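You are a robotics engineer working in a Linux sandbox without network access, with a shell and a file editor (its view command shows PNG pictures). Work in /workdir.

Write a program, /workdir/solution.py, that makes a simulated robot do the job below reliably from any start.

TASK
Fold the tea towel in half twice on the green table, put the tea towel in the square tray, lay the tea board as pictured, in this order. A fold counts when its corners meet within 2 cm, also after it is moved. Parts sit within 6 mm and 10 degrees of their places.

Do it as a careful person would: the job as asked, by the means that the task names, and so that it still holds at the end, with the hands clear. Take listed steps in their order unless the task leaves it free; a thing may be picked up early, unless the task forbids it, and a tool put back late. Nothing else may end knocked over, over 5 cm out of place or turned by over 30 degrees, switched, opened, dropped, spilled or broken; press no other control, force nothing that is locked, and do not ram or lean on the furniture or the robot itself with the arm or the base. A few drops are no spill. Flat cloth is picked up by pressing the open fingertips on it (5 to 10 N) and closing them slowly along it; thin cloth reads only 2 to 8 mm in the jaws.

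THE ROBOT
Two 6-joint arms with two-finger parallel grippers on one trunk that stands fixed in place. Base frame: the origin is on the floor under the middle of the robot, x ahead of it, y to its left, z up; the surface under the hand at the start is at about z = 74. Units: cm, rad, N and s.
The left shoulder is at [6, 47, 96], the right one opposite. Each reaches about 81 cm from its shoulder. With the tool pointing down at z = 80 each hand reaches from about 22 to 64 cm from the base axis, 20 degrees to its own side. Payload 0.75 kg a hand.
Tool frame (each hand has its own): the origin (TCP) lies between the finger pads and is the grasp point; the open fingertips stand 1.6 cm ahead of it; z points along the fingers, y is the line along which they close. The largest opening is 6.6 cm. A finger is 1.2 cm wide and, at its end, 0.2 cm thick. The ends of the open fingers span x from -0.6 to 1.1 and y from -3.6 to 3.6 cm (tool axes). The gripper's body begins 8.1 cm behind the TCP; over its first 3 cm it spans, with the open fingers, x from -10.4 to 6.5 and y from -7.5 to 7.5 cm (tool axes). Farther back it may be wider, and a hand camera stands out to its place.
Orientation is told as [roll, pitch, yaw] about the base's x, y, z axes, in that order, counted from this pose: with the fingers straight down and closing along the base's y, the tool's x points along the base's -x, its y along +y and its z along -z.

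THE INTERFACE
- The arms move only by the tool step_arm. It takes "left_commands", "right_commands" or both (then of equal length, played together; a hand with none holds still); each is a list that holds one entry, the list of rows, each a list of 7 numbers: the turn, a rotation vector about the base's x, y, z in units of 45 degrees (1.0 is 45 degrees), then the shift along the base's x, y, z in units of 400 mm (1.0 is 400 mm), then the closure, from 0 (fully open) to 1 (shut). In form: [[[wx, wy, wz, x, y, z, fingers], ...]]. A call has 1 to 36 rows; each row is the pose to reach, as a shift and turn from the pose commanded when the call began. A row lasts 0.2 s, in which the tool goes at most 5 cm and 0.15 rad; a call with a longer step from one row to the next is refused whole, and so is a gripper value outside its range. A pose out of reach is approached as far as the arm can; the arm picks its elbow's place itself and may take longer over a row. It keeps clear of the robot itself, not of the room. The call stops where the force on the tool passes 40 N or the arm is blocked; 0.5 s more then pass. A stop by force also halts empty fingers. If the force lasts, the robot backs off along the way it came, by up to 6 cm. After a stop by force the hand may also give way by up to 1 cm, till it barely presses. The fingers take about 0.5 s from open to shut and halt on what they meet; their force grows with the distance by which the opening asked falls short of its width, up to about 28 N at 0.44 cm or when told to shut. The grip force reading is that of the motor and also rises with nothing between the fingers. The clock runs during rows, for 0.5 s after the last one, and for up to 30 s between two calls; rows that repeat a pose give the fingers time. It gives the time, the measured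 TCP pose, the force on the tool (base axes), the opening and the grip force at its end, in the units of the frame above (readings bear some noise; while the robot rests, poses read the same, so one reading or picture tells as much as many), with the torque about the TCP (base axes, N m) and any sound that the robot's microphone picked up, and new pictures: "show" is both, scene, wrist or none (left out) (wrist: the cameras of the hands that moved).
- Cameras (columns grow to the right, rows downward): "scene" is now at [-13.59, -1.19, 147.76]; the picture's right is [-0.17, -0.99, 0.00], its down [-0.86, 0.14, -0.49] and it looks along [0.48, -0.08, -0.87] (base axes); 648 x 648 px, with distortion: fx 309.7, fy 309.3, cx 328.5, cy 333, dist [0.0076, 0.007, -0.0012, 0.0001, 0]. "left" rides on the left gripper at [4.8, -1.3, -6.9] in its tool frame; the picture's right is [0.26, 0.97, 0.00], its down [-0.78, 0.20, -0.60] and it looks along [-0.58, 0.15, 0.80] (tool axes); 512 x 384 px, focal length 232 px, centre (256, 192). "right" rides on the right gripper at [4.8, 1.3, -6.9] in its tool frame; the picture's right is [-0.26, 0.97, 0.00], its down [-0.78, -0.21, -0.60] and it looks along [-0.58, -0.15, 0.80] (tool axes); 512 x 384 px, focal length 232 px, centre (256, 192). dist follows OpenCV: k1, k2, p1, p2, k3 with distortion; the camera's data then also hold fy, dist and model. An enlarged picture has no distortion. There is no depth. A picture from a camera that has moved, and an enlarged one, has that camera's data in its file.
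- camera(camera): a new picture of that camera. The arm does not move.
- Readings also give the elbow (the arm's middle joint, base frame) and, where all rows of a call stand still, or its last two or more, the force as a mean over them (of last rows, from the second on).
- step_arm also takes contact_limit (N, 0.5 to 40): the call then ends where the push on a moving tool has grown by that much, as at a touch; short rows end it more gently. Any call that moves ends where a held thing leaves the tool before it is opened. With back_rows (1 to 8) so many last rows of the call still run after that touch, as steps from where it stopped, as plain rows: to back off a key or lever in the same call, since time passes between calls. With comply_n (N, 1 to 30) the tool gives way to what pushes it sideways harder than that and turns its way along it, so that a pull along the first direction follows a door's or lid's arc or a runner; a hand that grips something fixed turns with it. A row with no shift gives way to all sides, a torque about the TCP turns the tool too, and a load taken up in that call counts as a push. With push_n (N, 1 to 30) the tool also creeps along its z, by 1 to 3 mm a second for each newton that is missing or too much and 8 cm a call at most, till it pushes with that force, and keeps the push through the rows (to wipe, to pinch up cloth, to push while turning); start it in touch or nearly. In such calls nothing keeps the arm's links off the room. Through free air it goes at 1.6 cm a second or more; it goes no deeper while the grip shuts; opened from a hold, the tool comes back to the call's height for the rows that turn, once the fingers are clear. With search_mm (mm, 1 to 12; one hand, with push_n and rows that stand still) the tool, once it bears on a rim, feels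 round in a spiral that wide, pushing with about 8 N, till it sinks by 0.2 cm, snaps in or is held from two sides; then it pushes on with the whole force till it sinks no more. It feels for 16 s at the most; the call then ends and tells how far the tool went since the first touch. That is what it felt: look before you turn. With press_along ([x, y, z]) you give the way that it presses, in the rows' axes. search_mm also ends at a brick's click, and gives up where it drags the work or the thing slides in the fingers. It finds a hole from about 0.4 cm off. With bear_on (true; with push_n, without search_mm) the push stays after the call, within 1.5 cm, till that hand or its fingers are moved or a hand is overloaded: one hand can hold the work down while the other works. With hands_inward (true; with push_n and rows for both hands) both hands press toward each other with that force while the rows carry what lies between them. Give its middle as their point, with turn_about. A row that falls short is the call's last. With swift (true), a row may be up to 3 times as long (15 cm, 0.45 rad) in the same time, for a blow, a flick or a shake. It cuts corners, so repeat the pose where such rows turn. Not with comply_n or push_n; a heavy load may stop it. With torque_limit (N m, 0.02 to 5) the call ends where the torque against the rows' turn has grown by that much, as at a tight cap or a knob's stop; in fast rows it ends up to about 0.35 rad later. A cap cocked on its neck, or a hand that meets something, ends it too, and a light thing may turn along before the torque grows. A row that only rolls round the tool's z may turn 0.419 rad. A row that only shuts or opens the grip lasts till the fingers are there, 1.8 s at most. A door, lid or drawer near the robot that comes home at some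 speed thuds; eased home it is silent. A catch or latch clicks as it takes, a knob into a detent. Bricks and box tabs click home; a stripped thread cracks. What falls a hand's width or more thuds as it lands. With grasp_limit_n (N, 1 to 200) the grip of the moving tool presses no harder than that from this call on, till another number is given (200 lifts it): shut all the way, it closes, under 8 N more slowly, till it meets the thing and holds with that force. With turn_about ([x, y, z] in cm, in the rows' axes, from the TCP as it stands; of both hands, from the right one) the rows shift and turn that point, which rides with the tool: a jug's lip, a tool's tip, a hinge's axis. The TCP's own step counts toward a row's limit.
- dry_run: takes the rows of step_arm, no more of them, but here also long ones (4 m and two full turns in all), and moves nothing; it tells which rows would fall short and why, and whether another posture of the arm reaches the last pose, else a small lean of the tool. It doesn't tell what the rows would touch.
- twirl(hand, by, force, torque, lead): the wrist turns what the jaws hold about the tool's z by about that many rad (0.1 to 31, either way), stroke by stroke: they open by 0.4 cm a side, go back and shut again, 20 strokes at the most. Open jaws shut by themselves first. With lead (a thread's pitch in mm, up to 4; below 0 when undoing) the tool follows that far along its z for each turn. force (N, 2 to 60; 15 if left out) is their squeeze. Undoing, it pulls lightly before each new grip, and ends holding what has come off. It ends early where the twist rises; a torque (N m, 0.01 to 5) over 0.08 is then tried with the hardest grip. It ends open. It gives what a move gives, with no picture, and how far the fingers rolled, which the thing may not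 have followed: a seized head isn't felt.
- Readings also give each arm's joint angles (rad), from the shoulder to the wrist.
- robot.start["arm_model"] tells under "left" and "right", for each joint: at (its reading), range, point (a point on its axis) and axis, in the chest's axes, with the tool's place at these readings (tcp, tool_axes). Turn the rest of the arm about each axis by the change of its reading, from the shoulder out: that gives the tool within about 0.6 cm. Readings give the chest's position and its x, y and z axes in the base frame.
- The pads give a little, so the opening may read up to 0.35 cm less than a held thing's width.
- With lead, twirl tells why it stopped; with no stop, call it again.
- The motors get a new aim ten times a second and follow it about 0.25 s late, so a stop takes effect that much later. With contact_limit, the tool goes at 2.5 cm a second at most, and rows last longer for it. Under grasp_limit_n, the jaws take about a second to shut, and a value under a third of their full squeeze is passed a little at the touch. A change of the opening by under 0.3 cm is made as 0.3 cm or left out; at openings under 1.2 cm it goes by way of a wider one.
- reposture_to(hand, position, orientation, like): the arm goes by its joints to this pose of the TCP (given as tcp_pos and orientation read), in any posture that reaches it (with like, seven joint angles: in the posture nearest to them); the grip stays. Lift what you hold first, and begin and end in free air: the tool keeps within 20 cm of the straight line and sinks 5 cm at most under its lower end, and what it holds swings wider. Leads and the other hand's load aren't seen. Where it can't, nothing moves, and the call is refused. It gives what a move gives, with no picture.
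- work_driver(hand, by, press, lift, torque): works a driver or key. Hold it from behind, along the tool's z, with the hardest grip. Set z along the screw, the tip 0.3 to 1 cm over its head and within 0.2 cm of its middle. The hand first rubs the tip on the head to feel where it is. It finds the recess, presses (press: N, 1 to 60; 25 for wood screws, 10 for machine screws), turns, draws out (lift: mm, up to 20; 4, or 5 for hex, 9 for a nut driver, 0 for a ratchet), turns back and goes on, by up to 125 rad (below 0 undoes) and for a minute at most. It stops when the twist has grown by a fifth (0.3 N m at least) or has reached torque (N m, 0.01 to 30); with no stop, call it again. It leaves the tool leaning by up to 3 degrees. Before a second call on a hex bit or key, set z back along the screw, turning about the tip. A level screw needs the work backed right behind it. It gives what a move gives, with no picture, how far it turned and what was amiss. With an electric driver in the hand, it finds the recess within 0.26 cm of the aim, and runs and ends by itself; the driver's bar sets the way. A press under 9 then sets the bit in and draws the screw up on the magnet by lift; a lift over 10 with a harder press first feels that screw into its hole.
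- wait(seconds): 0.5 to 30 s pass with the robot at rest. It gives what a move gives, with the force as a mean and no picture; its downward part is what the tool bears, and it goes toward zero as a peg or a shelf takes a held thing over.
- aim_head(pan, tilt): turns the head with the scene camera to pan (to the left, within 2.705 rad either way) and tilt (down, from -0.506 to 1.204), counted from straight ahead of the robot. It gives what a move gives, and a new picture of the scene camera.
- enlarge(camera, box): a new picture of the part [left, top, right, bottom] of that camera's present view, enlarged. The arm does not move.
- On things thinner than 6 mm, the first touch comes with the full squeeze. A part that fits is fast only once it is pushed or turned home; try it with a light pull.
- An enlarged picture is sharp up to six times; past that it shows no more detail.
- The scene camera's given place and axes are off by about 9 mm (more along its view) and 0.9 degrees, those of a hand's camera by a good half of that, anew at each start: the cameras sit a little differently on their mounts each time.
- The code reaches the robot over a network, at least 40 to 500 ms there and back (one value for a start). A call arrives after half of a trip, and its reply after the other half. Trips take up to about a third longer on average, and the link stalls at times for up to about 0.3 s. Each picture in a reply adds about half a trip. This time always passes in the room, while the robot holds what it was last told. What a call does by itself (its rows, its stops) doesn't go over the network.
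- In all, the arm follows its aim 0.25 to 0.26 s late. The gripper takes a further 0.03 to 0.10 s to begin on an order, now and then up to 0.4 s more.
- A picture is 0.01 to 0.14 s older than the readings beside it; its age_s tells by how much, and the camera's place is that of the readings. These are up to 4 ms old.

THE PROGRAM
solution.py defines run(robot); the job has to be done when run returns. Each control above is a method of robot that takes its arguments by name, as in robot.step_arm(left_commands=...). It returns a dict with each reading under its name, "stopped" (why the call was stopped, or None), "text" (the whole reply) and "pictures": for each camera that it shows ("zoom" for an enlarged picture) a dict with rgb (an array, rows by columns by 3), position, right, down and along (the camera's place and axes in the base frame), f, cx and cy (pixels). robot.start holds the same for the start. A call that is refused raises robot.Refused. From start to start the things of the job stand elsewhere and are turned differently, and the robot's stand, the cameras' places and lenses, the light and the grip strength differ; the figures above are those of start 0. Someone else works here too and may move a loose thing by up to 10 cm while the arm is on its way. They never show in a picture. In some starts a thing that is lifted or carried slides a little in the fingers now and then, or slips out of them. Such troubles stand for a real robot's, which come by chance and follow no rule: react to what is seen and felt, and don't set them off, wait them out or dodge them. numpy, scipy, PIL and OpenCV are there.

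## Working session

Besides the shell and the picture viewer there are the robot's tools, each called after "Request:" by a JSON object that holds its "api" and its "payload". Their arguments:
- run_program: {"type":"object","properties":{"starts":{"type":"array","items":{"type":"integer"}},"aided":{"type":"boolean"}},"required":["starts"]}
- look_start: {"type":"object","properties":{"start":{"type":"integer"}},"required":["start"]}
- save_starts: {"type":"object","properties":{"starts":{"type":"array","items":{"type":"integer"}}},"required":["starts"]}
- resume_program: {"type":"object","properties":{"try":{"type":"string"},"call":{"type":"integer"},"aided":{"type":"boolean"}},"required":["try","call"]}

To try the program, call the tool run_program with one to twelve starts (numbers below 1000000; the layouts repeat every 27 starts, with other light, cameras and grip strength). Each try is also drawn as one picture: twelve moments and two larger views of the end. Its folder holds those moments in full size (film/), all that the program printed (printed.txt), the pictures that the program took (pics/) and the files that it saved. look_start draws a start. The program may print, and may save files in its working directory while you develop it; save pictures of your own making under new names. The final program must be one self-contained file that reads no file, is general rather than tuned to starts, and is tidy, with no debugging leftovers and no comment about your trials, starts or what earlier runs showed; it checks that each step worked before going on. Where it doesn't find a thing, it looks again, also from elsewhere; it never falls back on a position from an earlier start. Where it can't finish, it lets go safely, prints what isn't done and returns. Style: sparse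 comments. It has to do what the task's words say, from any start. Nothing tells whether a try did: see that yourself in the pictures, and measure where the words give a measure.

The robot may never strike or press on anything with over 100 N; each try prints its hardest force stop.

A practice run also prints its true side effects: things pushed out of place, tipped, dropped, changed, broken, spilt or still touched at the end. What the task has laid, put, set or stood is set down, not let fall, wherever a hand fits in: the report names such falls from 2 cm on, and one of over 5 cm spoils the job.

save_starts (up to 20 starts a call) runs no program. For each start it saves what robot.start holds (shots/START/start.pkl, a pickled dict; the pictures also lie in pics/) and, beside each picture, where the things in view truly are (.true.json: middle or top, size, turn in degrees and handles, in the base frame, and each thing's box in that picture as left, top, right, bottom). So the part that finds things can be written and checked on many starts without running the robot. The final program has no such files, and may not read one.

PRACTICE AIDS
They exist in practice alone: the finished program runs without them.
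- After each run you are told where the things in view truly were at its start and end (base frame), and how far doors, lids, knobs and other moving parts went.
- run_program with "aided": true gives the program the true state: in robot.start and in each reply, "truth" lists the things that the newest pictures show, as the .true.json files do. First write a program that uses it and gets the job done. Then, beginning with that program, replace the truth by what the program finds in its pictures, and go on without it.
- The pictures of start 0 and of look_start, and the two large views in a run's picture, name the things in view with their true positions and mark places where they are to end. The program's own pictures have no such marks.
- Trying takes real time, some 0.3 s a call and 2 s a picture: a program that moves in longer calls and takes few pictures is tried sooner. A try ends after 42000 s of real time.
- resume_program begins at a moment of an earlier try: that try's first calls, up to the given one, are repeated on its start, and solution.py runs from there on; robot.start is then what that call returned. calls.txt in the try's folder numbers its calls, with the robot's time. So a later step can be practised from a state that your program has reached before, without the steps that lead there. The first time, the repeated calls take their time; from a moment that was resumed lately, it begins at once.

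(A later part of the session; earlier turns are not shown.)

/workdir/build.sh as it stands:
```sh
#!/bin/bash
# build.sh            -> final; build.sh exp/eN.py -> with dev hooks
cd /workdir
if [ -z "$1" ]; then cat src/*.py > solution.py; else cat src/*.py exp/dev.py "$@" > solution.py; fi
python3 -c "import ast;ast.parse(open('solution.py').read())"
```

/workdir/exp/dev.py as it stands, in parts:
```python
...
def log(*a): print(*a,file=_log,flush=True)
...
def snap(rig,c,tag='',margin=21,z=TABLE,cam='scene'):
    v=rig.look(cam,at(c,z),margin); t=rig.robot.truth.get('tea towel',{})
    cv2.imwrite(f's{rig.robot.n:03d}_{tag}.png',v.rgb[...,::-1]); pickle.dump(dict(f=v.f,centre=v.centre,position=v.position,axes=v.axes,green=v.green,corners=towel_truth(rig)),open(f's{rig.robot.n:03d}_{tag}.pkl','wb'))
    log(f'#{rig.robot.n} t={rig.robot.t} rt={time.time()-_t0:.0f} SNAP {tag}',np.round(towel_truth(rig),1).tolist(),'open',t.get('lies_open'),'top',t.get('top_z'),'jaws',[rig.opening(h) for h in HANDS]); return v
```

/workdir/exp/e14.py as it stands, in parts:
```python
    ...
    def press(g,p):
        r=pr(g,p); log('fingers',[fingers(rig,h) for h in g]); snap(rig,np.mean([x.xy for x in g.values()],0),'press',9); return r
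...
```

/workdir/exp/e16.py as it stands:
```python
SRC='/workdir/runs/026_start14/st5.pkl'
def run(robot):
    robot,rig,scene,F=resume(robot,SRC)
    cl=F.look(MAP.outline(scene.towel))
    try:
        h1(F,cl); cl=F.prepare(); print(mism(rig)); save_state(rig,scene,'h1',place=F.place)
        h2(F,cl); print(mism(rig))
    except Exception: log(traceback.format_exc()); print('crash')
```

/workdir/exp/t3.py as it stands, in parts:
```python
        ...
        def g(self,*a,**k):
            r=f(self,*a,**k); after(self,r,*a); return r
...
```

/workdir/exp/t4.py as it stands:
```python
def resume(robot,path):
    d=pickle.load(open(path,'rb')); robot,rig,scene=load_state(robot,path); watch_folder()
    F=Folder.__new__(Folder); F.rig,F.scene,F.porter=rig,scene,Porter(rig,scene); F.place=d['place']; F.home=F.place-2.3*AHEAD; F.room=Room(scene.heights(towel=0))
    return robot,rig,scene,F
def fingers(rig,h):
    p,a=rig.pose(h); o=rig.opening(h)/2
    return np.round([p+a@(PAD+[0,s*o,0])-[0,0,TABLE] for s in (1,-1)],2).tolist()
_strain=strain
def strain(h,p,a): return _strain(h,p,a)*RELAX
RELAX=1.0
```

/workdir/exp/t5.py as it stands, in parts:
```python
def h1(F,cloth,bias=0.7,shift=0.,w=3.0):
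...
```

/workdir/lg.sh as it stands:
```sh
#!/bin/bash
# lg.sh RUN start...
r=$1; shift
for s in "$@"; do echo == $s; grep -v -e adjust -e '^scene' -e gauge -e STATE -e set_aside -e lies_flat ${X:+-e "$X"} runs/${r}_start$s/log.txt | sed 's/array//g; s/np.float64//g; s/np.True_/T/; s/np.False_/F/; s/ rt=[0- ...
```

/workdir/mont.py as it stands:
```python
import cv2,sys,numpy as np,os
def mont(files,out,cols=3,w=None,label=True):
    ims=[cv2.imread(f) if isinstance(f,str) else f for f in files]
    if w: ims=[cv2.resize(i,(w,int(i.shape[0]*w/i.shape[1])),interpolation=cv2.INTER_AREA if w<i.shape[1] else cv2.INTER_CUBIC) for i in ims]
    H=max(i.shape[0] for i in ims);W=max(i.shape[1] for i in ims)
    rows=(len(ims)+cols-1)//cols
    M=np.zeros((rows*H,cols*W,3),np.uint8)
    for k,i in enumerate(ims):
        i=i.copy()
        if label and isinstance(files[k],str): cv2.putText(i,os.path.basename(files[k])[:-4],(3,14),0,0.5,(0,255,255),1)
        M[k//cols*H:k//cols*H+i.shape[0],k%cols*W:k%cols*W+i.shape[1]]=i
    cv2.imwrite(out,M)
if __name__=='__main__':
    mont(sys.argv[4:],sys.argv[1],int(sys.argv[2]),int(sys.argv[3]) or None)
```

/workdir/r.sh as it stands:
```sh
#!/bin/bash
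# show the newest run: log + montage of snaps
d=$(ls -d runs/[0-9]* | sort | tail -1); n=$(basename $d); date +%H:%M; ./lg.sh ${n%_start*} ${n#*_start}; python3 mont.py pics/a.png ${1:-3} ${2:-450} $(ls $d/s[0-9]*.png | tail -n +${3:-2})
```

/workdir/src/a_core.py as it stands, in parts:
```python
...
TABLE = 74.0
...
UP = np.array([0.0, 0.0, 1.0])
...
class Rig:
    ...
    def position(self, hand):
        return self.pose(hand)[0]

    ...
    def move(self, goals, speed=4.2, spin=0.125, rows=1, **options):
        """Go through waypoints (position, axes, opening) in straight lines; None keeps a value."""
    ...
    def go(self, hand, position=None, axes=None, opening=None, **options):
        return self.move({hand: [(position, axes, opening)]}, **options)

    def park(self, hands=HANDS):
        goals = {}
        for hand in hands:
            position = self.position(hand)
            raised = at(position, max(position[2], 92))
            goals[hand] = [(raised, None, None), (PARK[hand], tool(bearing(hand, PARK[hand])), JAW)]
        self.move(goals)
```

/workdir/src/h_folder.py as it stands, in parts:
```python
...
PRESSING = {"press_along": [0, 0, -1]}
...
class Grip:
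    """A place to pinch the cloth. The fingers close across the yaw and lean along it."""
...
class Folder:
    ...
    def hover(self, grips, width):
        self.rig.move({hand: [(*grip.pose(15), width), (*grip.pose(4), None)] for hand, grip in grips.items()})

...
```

```bash
cd /workdir; ./r.sh 3 500
```

```text
05:39
== 14
#144 t=262.4 SNAP [[31.5, 16.5, 0.1], [29.7, -11.6, 0.2], [57.9, -13.4, 0.1], [58.7, 14.5, 0.1]] top 75.7
#154 t=286.2 pinch True [('left', ([46.55, 14.05]), -94, 0, 'tip-aim', ([ 0.03, -0.14, 0.07]), 0.76), ('right', ([ 44.46, -11.36]), -94, 0, 'tip-aim', ([0.04, 0.11, 0.15]), 0.59)]
#165 t=306.4 SNAP [[26.4, 6.2, 0.1], [55.0, 6.0, 0.1], [55.0, 6.4, 0.2], [26.5, 6.3, 0.2]] top 75.0
left middle [40.95 6.71] [41.05 6.7 ]
right middle [40.96 -7.47] [41.06 -7.49]
2 [([0.08, 0.03, 2.33]), ([-0.03, 0.08, 2.29])]
1.0 [([ 0.1 , -0.12, 1.28]), ([-0.01, 0.04, 1.36])]
0.5 [([-0.07, 0.09, 0.79]), ([ 0.11, -0. , 0.88])]
0.1 [([ 0.1 , -0.07, 0.51]), ([ 0.1 , -0.06, 0.47])]
#172 t=318.5 SNAP land [[26.4, 6.2, 74.1], [55.0, 6.0, 74.1], [55.0, 6.4, 74.2], [26.6, 6.4, 74.2]] open 0.5 top 75.0 jaws [2.99, 2.97]
pushed [([ 0.25, -0.34, 0.4 ]), ([0.3 , 0.2 , 0.42])]
#174 t=320.3 SNAP push [[26.5, 6.3, 74.1], [55.0, 6.0, 74.1], [55.0, 6.4, 74.2], [26.7, 6.4, 74.2]] open 0.5 top 74.9 jaws [2.99, 2.99]
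shut [([ 0.26, -0.46, 0.39]), ([0.34, 0.42, 0.4 ])]
#176 t=323.1 SNAP shut [[27.8, 6.5, 74.1], [54.6, 6.7, 74.1], [53.7, 7.4, 74.1], [28.2, 6.6, 74.2]] open 0.48 top 75.4 jaws [0.22, 0.0]
#177 t=323.1 SNAP shut [[27.8, 6.5, 74.1], [54.6, 6.7, 74.1], [53.7, 7.4, 74.1], [28.2, 6.6, 74.2]] open 0.48 top 75.4 jaws [0.22, 0.0]
#179 t=324.9 SNAP up [[27.5, 6.6, 74.3], [54.7, 6.7, 74.1], [51.6, 9.7, 74.1], [29.3, 8.1, 74.1]] open 0.48 top 80.0 jaws [0.22, 0.0]
#181 t=327.9 SNAP hang [[27.4, 6.6, 74.5], [54.6, 6.5, 74.6], [28.9, 9.7, 79.3], [33.4, 8.2, 77.2]] open 0.27 top 90.6 jaws [0.22, 0.0]
#183 t=332.3 SNAP laid [[27.4, 6.6, 74.4], [55.2, 5.7, 74.3], [39.1, 12.3, 74.5], [37.0, 8.2, 75.3]] open 0.35 top 77.4 jaws [0.22, 0.0]
#187 t=340.1 SNAP done [[27.5, 6.6, 74.4], [55.3, 5.7, 74.2], [39.3, 12.3, 74.5], [37.1, 8.2, 75.4]] open 0.36 top 77.2 jaws [6.35, 6.41]
```

View /workdir/pics/a.png

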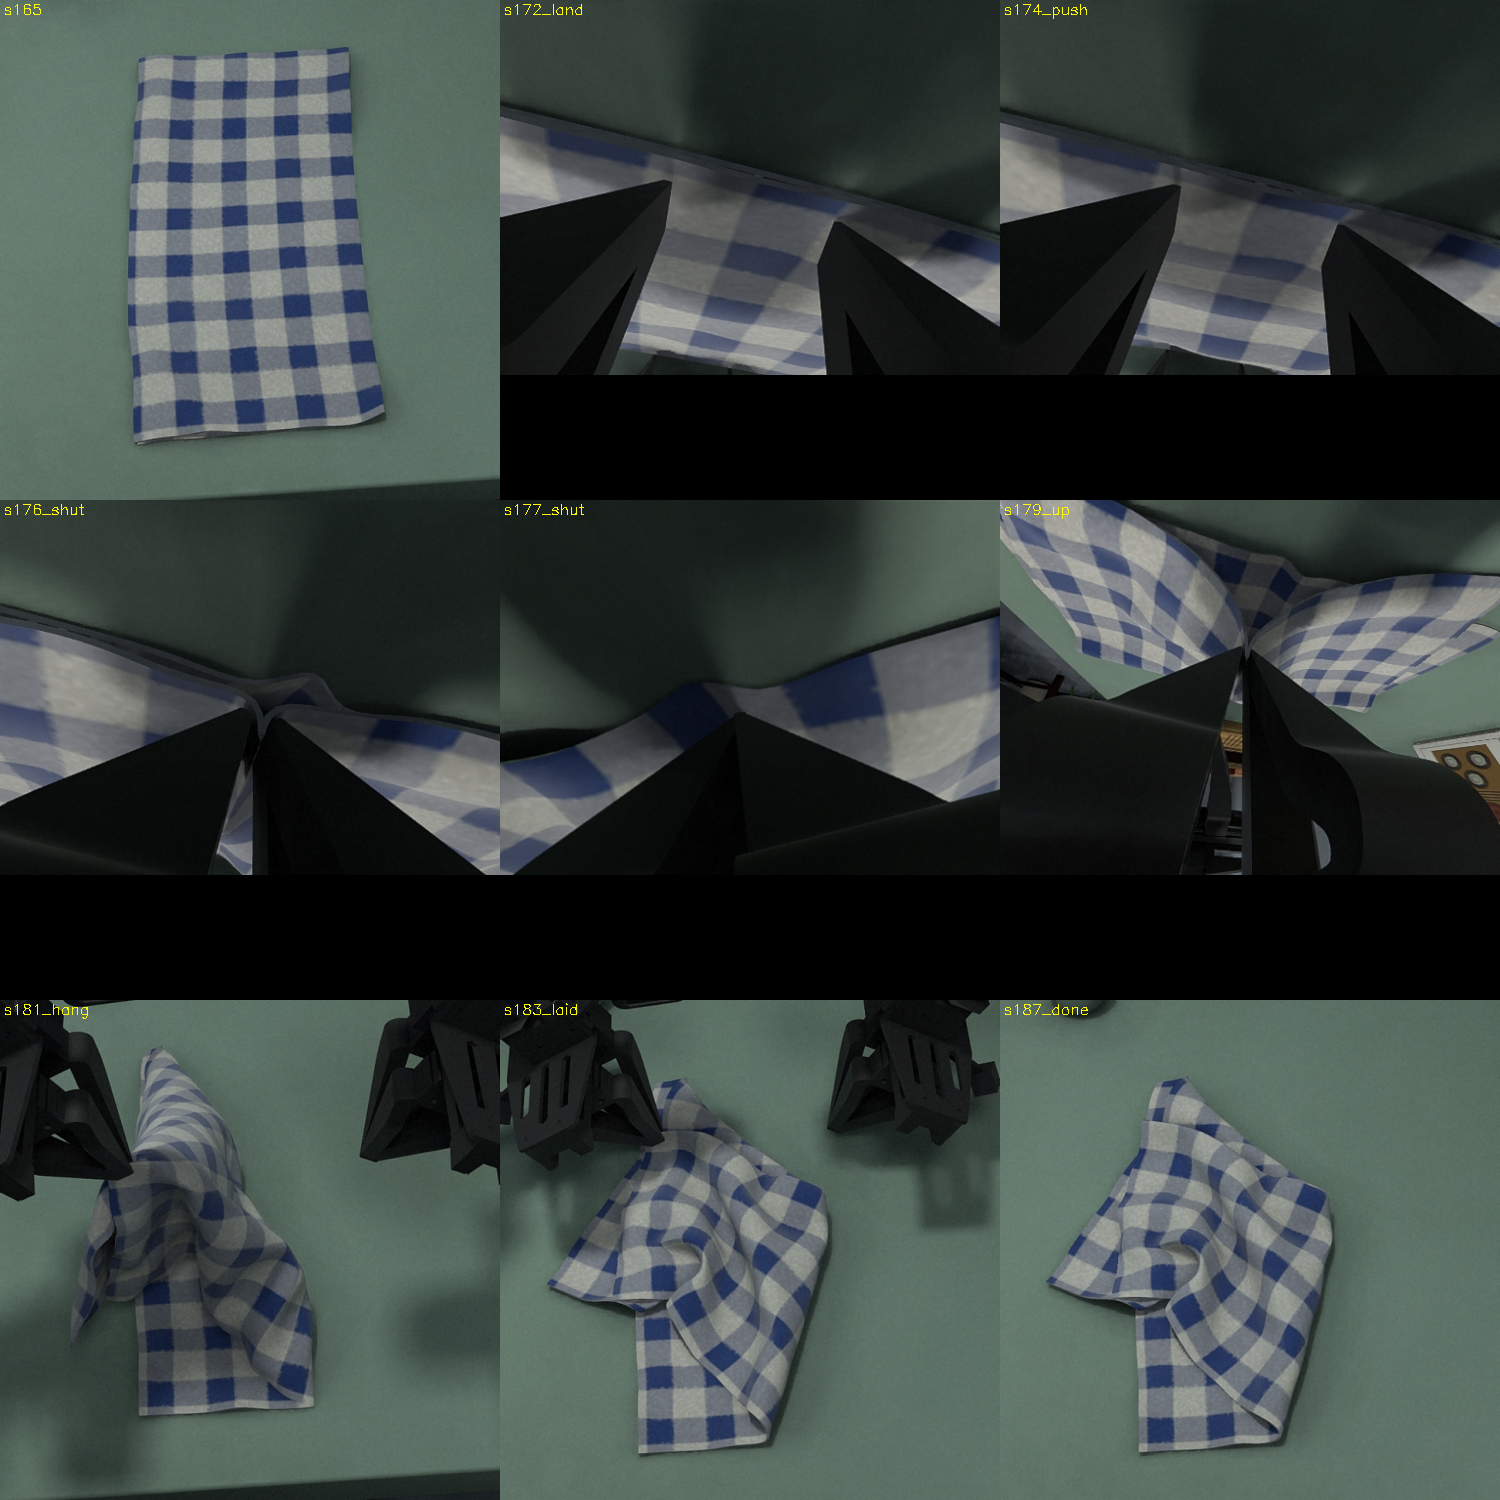

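```bash
cd /workdir; sed -i 's/h1(F,cl);/h1(F,cl,1.2);/; s/h2(F,cl);/h2(F,cl,0.1,1.3);/' exp/e16.py; ./build.sh exp/t3.py exp/t4.py exp/t5.py exp/e16.py
```

```text
(no output)
```

Request:
{"api": "resume_program", "payload": {"try": "026_start14", "call": 143, "aided": true}}

```text
start 14: the program ran to its end; ended at 340 s after 39 calls; force stops 0; side effects: none; picture: runs/033_start14/film.png
truly, at the start (base frame, cm): tea towel middle [50.2, -4.2, 75.9], its own corners [[45.4, 4.7, 74.1], [46.4, -7.1, 74.1], [57.8, -11.8, 74.1], [59.2, 6.2, 74.1]], 34% lying open; green table top [58.8, 25.0, 74.0], turned 90.0 degrees; basket top [56.6, 32.5, 74.5], turned -88.0 degrees; bamboo tea board middle [43.8, -33.5, 75.1], turned -90.0 degrees; cup stand middle [32.3, 32.2, 74.6], turned -50.0 degrees; celadon cup middle [33.9, 41.7, 76.0], turned 36.0 degrees; cup stand middle [35.4, 7.7, 74.6], turned -57.0 degrees; celadon cup middle [41.1, 33.1, 76.0], turned -87.0 degrees; cup stand middle [28.7, 20.9, 74.6], turned -93.0 degrees; celadon cup middle [50.2, 12.7, 76.0], turned 129.0 degrees; small clay pot middle [72.6, -35.0, 76.8], turned 148.0 degrees; steel infuser middle [64.6, 11.3, 75.8], turned 162.0 degrees; clay lid middle [51.5, -14.4, 75.5], turned 83.0 degrees; square tray middle [56.6, 32.5, 75.5], turned -88.0 degrees; thumb nut middle [35.8, 48.0, 74.5], turned -90.0 degrees; circuit board middle [43.8, 50.5, 75.0], turned -90.0 degrees
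truly, at the end (base frame, cm): tea towel middle [43.9, -0.7, 74.6], its own corners [[37.3, 8.2, 74.7], [37.7, 6.8, 74.1], [36.7, 2.6, 74.1], [36.2, 3.2, 74.1]], 28% lying open; green table top [58.8, 25.0, 74.0], turned 90.0 degrees; basket top [56.6, 32.5, 74.5], turned -88.0 degrees; bamboo tea board middle [43.8, -33.5, 75.1], turned -90.0 degrees; cup stand middle [32.3, 32.2, 74.6], turned -50.0 degrees; celadon cup middle [33.9, 41.7, 76.0], turned 36.0 degrees; cup stand middle [36.4, 23.7, 74.6], turned -47.0 degrees; celadon cup middle [41.1, 33.1, 76.0], turned -87.0 degrees; cup stand middle [28.7, 20.9, 74.6], turned -93.0 degrees; celadon cup middle [41.6, 40.5, 76.0], turned 129.0 degrees; small clay pot middle [72.6, -35.0, 76.8], turned 148.0 degrees; steel infuser middle [64.6, 11.3, 75.8], turned 162.0 degrees; clay lid middle [63.5, -40.7, 75.5], turned 54.0 degrees; thumb nut middle [30.8, 48.0, 74.5], turned -90.0 degrees; thumb nut middle [35.8, 48.0, 74.5], turned -90.0 degrees; thumb nut middle [30.8, 53.0, 74.5], turned -90.0 degrees
[2.9, 3.9, 27.8, 28.1, 28.6, 29.3]
[0.8, 1.6, 3.9, 4.3, 5.2, 5.7]
```

```bash
cd /workdir; ./r.sh 3 440
```

```text
05:47
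== 14
#144 t=262.4 SNAP [[31.5, 16.5, 0.1], [29.7, -11.6, 0.2], [57.9, -13.4, 0.1], [58.7, 14.5, 0.1]] top 75.7
#149 t=277.1 pinch True [('left', ([47.08, 14.02]), -94, 0, 'tip-aim', ([ 0.02, -0.14, 0.07]), 0.32), ('right', ([ 44.97, -11.4 ]), -94, 0, 'tip-aim', ([0.67, 0.47, 0.17]), 0.29)]
#160 t=297.5 SNAP [[26.1, 6.5, 0.4], [54.7, 7.4, 0.1], [55.3, 4.6, 0.2], [27.3, 2.8, 0.3]] top 76.6
left middle [40.66 7.2 ] [41.06 7.1 ]
right middle [41.16 -7.6 ] [41.06 -7.6 ]
2 [([ 0.03, -0.03, 2.3 ]), ([0.03, 0.09, 2.33])]
1.0 [([ 0.03, -0.02, 1.33]), ([0.07, 0.02, 1.36])]
0.5 [([ 0.07, -0.03, 0.82]), ([-0.19, 0.02, 0.7 ])]
0.1 [([ 0.14, -0.01, 0.48]), ([0.13, 0.08, 0.52])]
#167 t=309.1 SNAP land [[26.1, 6.4, 74.4], [54.7, 7.4, 74.1], [55.3, 4.6, 74.2], [27.3, 2.8, 74.3]] open 0.53 top 76.5 jaws [2.9, 2.9]
pushed [([ 0.28, -0.2 , 0.31]), ([0.42, 0.36, 0.43])]
#169 t=310.9 SNAP push [[26.2, 6.4, 74.4], [54.7, 7.4, 74.1], [55.4, 4.6, 74.2], [27.4, 2.7, 74.3]] open 0.52 top 76.5 jaws [2.92, 2.92]
shut [([ 0.39, -0.39, 0.33]), ([0.54, 0.57, 0.43])]
#171 t=318.3 SNAP shut [[28.6, 7.3, 74.4], [53.2, 7.9, 74.1], [54.7, 5.1, 74.1], [29.1, 3.3, 74.3]] open 0.5 top 76.6 jaws [0.16, 0.47]
#172 t=318.3 SNAP shut [[28.6, 7.3, 74.4], [53.2, 7.9, 74.1], [54.7, 5.1, 74.1], [29.1, 3.3, 74.3]] open 0.5 top 76.6 jaws [0.16, 0.47]
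#174 t=320.5 SNAP up [[28.8, 8.0, 74.4], [51.8, 7.6, 74.1], [52.6, 4.5, 74.1], [29.6, 4.3, 74.3]] open 0.45 top 79.8 jaws [0.16, 0.2]
#176 t=323.5 SNAP hang [[32.0, 8.8, 76.9], [33.2, 7.3, 76.5], [33.5, 2.5, 74.5], [30.6, 4.3, 77.0]] open 0.11 top 90.1 jaws [0.16, 0.2]
#178 t=327.8 SNAP laid [[36.6, 8.2, 74.7], [37.0, 6.8, 74.1], [36.0, 2.7, 74.1], [35.4, 3.1, 74.1]] open 0.28 top 76.6 jaws [0.16, 0.2]
#182 t=340.0 SNAP done [[36.6, 8.2, 74.7], [37.0, 6.8, 74.1], [36.0, 2.6, 74.1], [35.5, 3.2, 74.1]] open 0.28 top 76.6 jaws [6.41, 6.59]
```

View /workdir/pics/a.png

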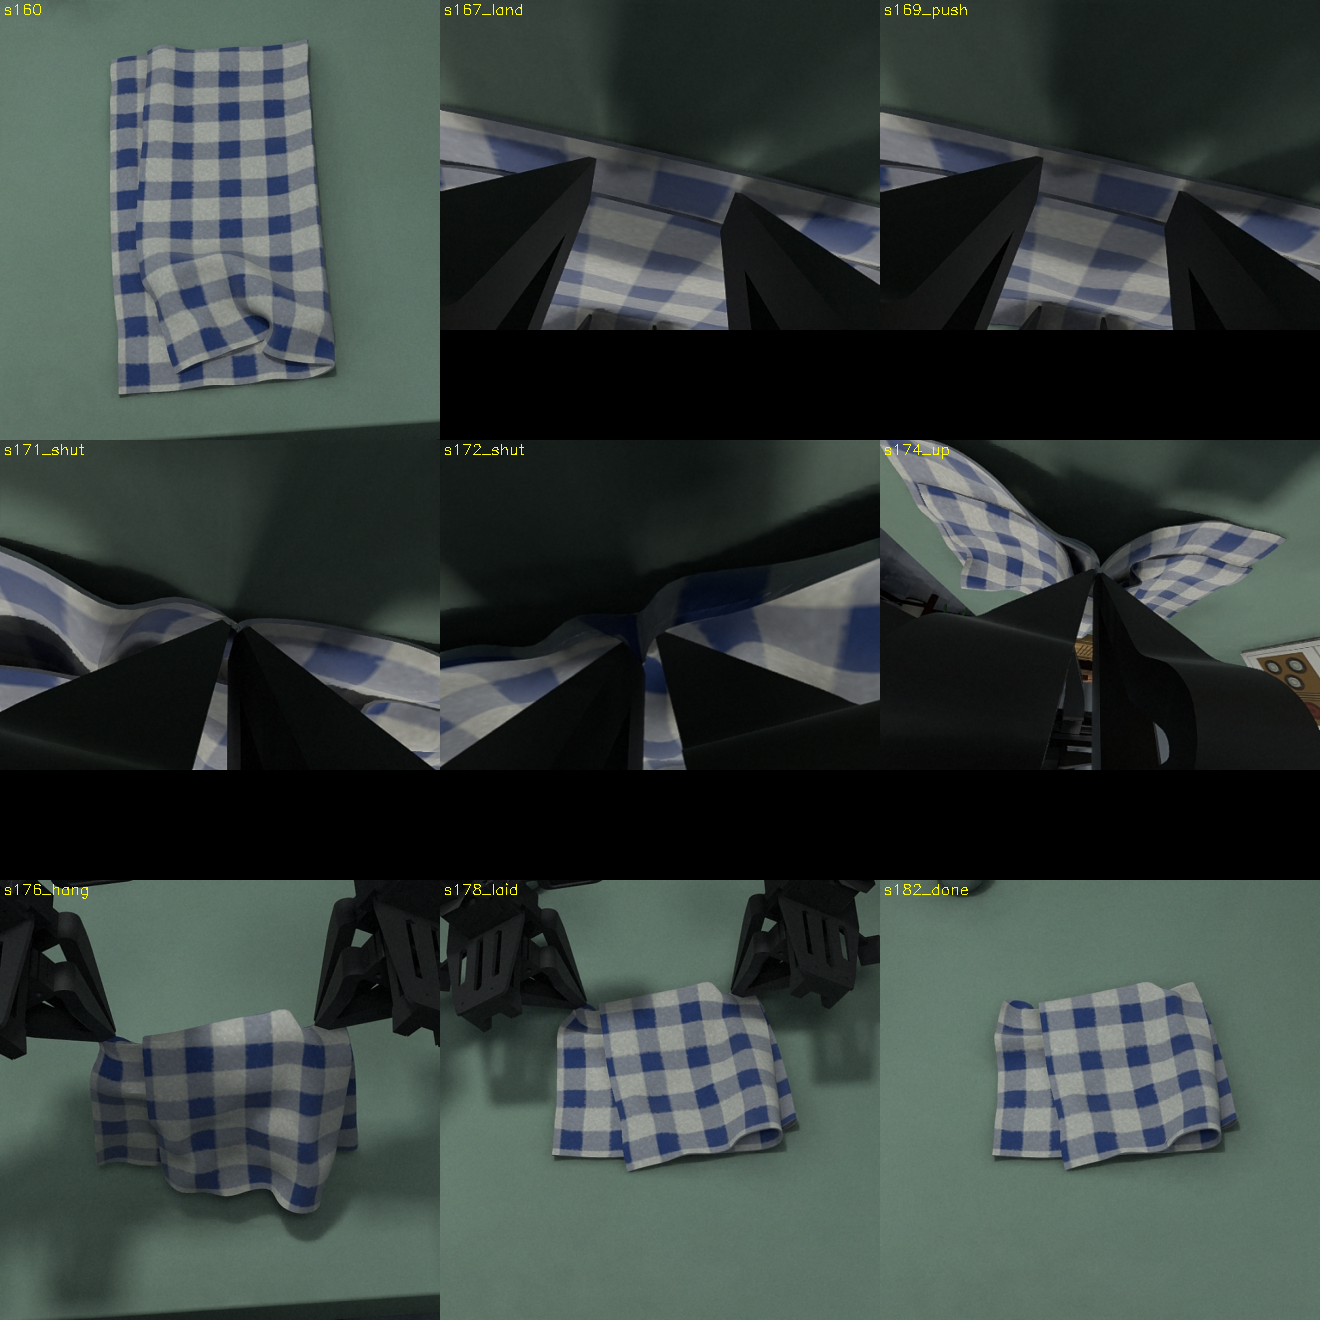

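```bash
cd /workdir
cat > exp/e17.py <<'E'
SRC='/workdir/runs/032_start14/h1.pkl'
def trial(F,x,w,push,rows,inside,pitch,y0=6.7):
    rig=F.rig; g={'left':Grip(np.array([x,y0-inside]),-np.pi/2,pitch)}; log('TRIAL',x,w,push,rows,inside,pitch)
    F.hover(g,w); F.press(g,push)
    rig.move({'left': [(None, None, 0.0)]},rows=rows, push_n=push, grasp_limit_n=200, **PRESSING)
    p=rig.position('left'); rig.go('left',p+3.5*UP,speed=2); snap(rig,g['left'].xy,'up',5,TABLE+2,'left')
    rig.go('left',p+.1*UP,speed=2); rig.move({'left': [(None, None, w)]},rows=6, push_n=4, **PRESSING); rig.go('left',p+5*UP); snap(rig,g['left'].xy,'back',7,TABLE,'left')
def run(robot):
    robot,rig,scene,F=resume(robot,SRC)
    try:
        trial(F,41,5.5,9,12,1.2,0.5); trial(F,34,4.5,14,8,1.2,0.0); trial(F,48,4.5,3,8,1.2,0.0)
        rig.park(); snap(rig,[41,0],'end',16)
    except Exception: log(traceback.format_exc()); print('crash')
E
./build.sh exp/t3.py exp/t4.py exp/t5.py exp/e17.py; grep STATE runs/032_start14/log.txt
```

```text
STATE h1 call 166 t 309.9
```

Request:
{"api": "resume_program", "payload": {"try": "032_start14", "call": 166, "aided": true}}

```text
start 14: the program ran to its end; ended at 371 s after 35 calls; force stops 0; side effects: none; picture: runs/034_start14/film.png
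truly, at the start (base frame, cm): tea towel middle [50.2, -4.2, 75.9], its own corners [[45.4, 4.7, 74.1], [46.4, -7.1, 74.1], [57.8, -11.8, 74.1], [59.2, 6.2, 74.1]], 34% lying open; green table top [58.8, 25.0, 74.0], turned 90.0 degrees; basket top [56.6, 32.5, 74.5], turned -88.0 degrees; bamboo tea board middle [43.8, -33.5, 75.1], turned -90.0 degrees; cup stand middle [32.3, 32.2, 74.6], turned -50.0 degrees; celadon cup middle [33.9, 41.7, 76.0], turned 36.0 degrees; cup stand middle [35.4, 7.7, 74.6], turned -57.0 degrees; celadon cup middle [41.1, 33.1, 76.0], turned -87.0 degrees; cup stand middle [28.7, 20.9, 74.6], turned -93.0 degrees; celadon cup middle [50.2, 12.7, 76.0], turned 129.0 degrees; small clay pot middle [72.6, -35.0, 76.8], turned 148.0 degrees; steel infuser middle [64.6, 11.3, 75.8], turned 162.0 degrees; clay lid middle [51.5, -14.4, 75.5], turned 83.0 degrees; square tray middle [56.6, 32.5, 75.5], turned -88.0 degrees; thumb nut middle [35.8, 48.0, 74.5], turned -90.0 degrees; circuit board middle [43.8, 50.5, 75.0], turned -90.0 degrees
truly, at the end (base frame, cm): tea towel middle [41.9, 0.2, 74.4], its own corners [[28.9, 7.3, 74.1], [54.9, 7.3, 74.1], [53.5, 8.0, 74.2], [28.9, 6.7, 74.3]], 49% lying open; green table top [58.8, 25.0, 74.0], turned 90.0 degrees; basket top [56.6, 32.5, 74.5], turned -88.0 degrees; bamboo tea board middle [43.8, -33.5, 75.1], turned -90.0 degrees; cup stand middle [32.3, 32.2, 74.6], turned -50.0 degrees; celadon cup middle [33.9, 41.7, 76.0], turned 36.0 degrees; cup stand middle [36.4, 23.7, 74.6], turned -47.0 degrees; celadon cup middle [41.1, 33.1, 76.0], turned -87.0 degrees; cup stand middle [28.7, 20.9, 74.6], turned -93.0 degrees; celadon cup middle [41.6, 40.5, 76.0], turned 129.0 degrees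; small clay pot middle [72.6, -35.0, 76.8], turned 148.0 degrees; steel infuser middle [64.6, 11.3, 75.8], turned 162.0 degrees; clay lid middle [63.5, -40.7, 75.5], turned 54.0 degrees; thumb nut middle [30.8, 48.0, 74.5], turned -90.0 degrees; thumb nut middle [35.8, 48.0, 74.5], turned -90.0 degrees; thumb nut middle [30.8, 53.0, 74.5], turned -90.0 degrees
```

```bash
cd /workdir; ./r.sh 4 400 1
```

```text
06:00
== 14
TRIAL 41 5.5 9 12 1.2 0.5
#173 t=321.6 SNAP up [[28.6, 7.6, 74.1], [53.2, 7.6, 74.1], [52.0, 8.6, 74.1], [28.7, 7.7, 74.2]] open 0.47 top 78.0 jaws [0.85, 6.35]
#177 t=326.5 SNAP back [[27.0, 6.2, 74.1], [55.1, 6.0, 74.1], [54.3, 7.0, 74.1], [27.1, 6.3, 74.2]] open 0.51 top 75.4 jaws [5.54, 6.35]
TRIAL 34 4.5 14 8 1.2 0.0
#184 t=341.3 SNAP up [[28.0, 7.0, 74.1], [54.9, 6.1, 74.1], [53.9, 7.4, 74.1], [29.5, 7.1, 74.4]] open 0.48 top 77.8 jaws [0.23, 6.35]
#188 t=346.7 SNAP back [[26.9, 6.6, 74.1], [54.9, 6.1, 74.1], [53.8, 7.3, 74.1], [27.1, 6.0, 74.3]] open 0.51 top 75.5 jaws [4.46, 6.35]
TRIAL 48 4.5 3 8 1.2 0.0
#195 t=362.0 SNAP up [[28.2, 7.3, 74.1], [55.2, 7.0, 74.1], [49.9, 7.7, 74.3], [28.2, 6.7, 74.3]] open 0.48 top 79.1 jaws [0.23, 6.35]
#199 t=366.6 SNAP back [[28.2, 7.3, 74.1], [54.2, 7.3, 74.1], [52.8, 8.0, 74.2], [28.2, 6.7, 74.3]] open 0.49 top 76.8 jaws [4.48, 6.35]
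#201 t=370.7 SNAP end [[28.2, 7.3, 74.1], [54.2, 7.3, 74.1], [52.8, 8.0, 74.2], [28.2, 6.7, 74.3]] open 0.49 top 76.8 jaws [6.59, 6.35]
```

View /workdir/pics/a.png

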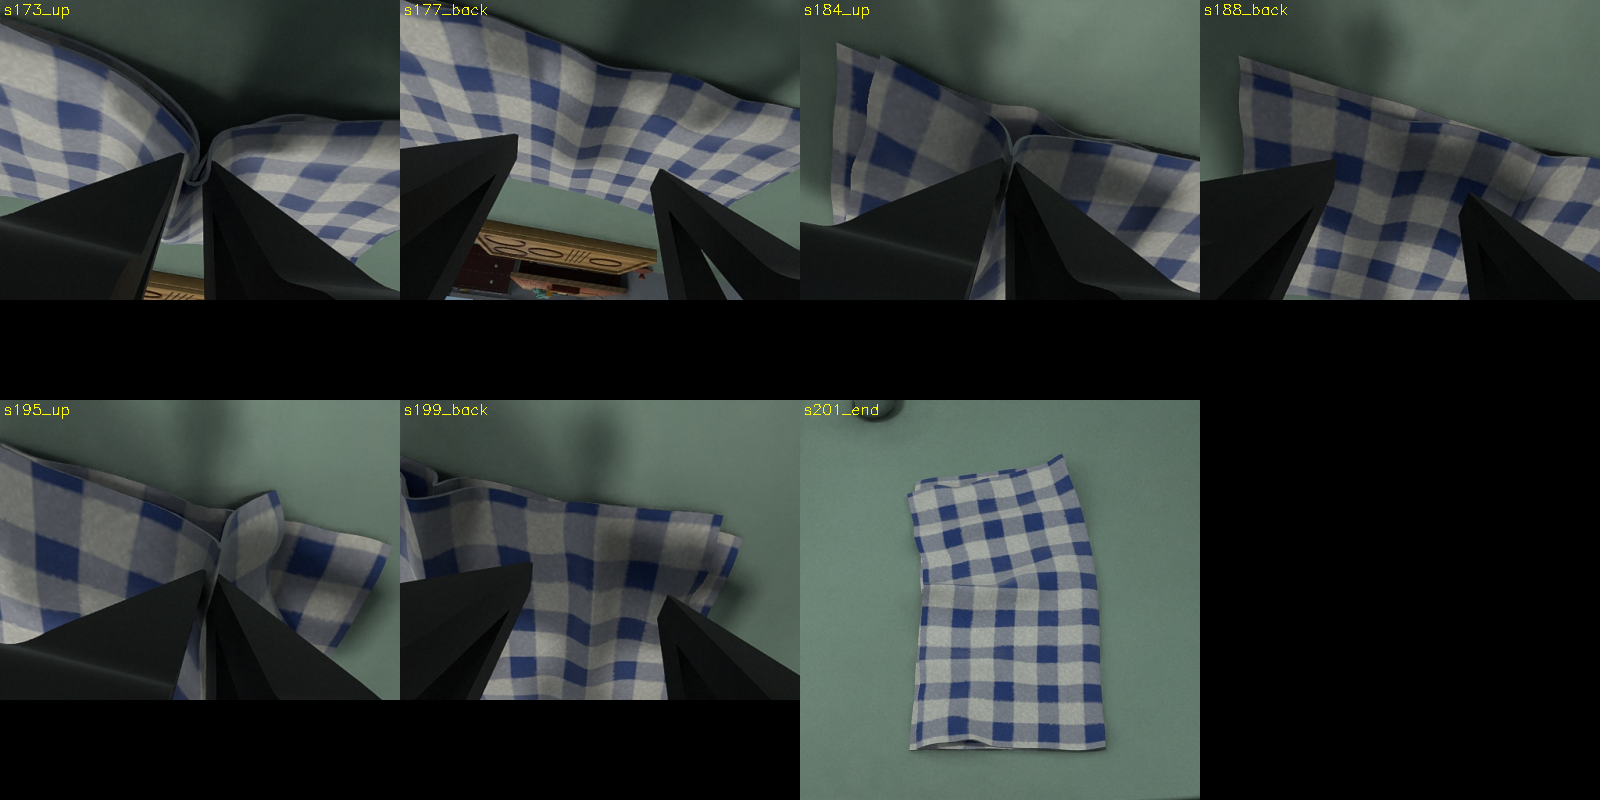

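```bash
cd /workdir; ls src exp; wc -l src/*.py
```

```text
exp:
dev.py
e1.py
e10.py
e11.py
e12.py
e13.py
e14.py
e15.py
e16.py
e17.py
e2.py
e3.py
e4.py
e5.py
e6.py
e7.py
e8.py
e9.py
lib0.py
t2.py
t3.py
t4.py
t5.py
tl.py

src:
a_core.py
b_board.py
c_things.py
d_scene.py
e_porter.py
f_hands.py
g_cloth.py
h_folder.py
  461 src/a_core.py
  195 src/b_board.py
  129 src/c_things.py
  167 src/d_scene.py
  133 src/e_porter.py
  263 src/f_hands.py
  144 src/g_cloth.py
  422 src/h_folder.py
 1914 total
```

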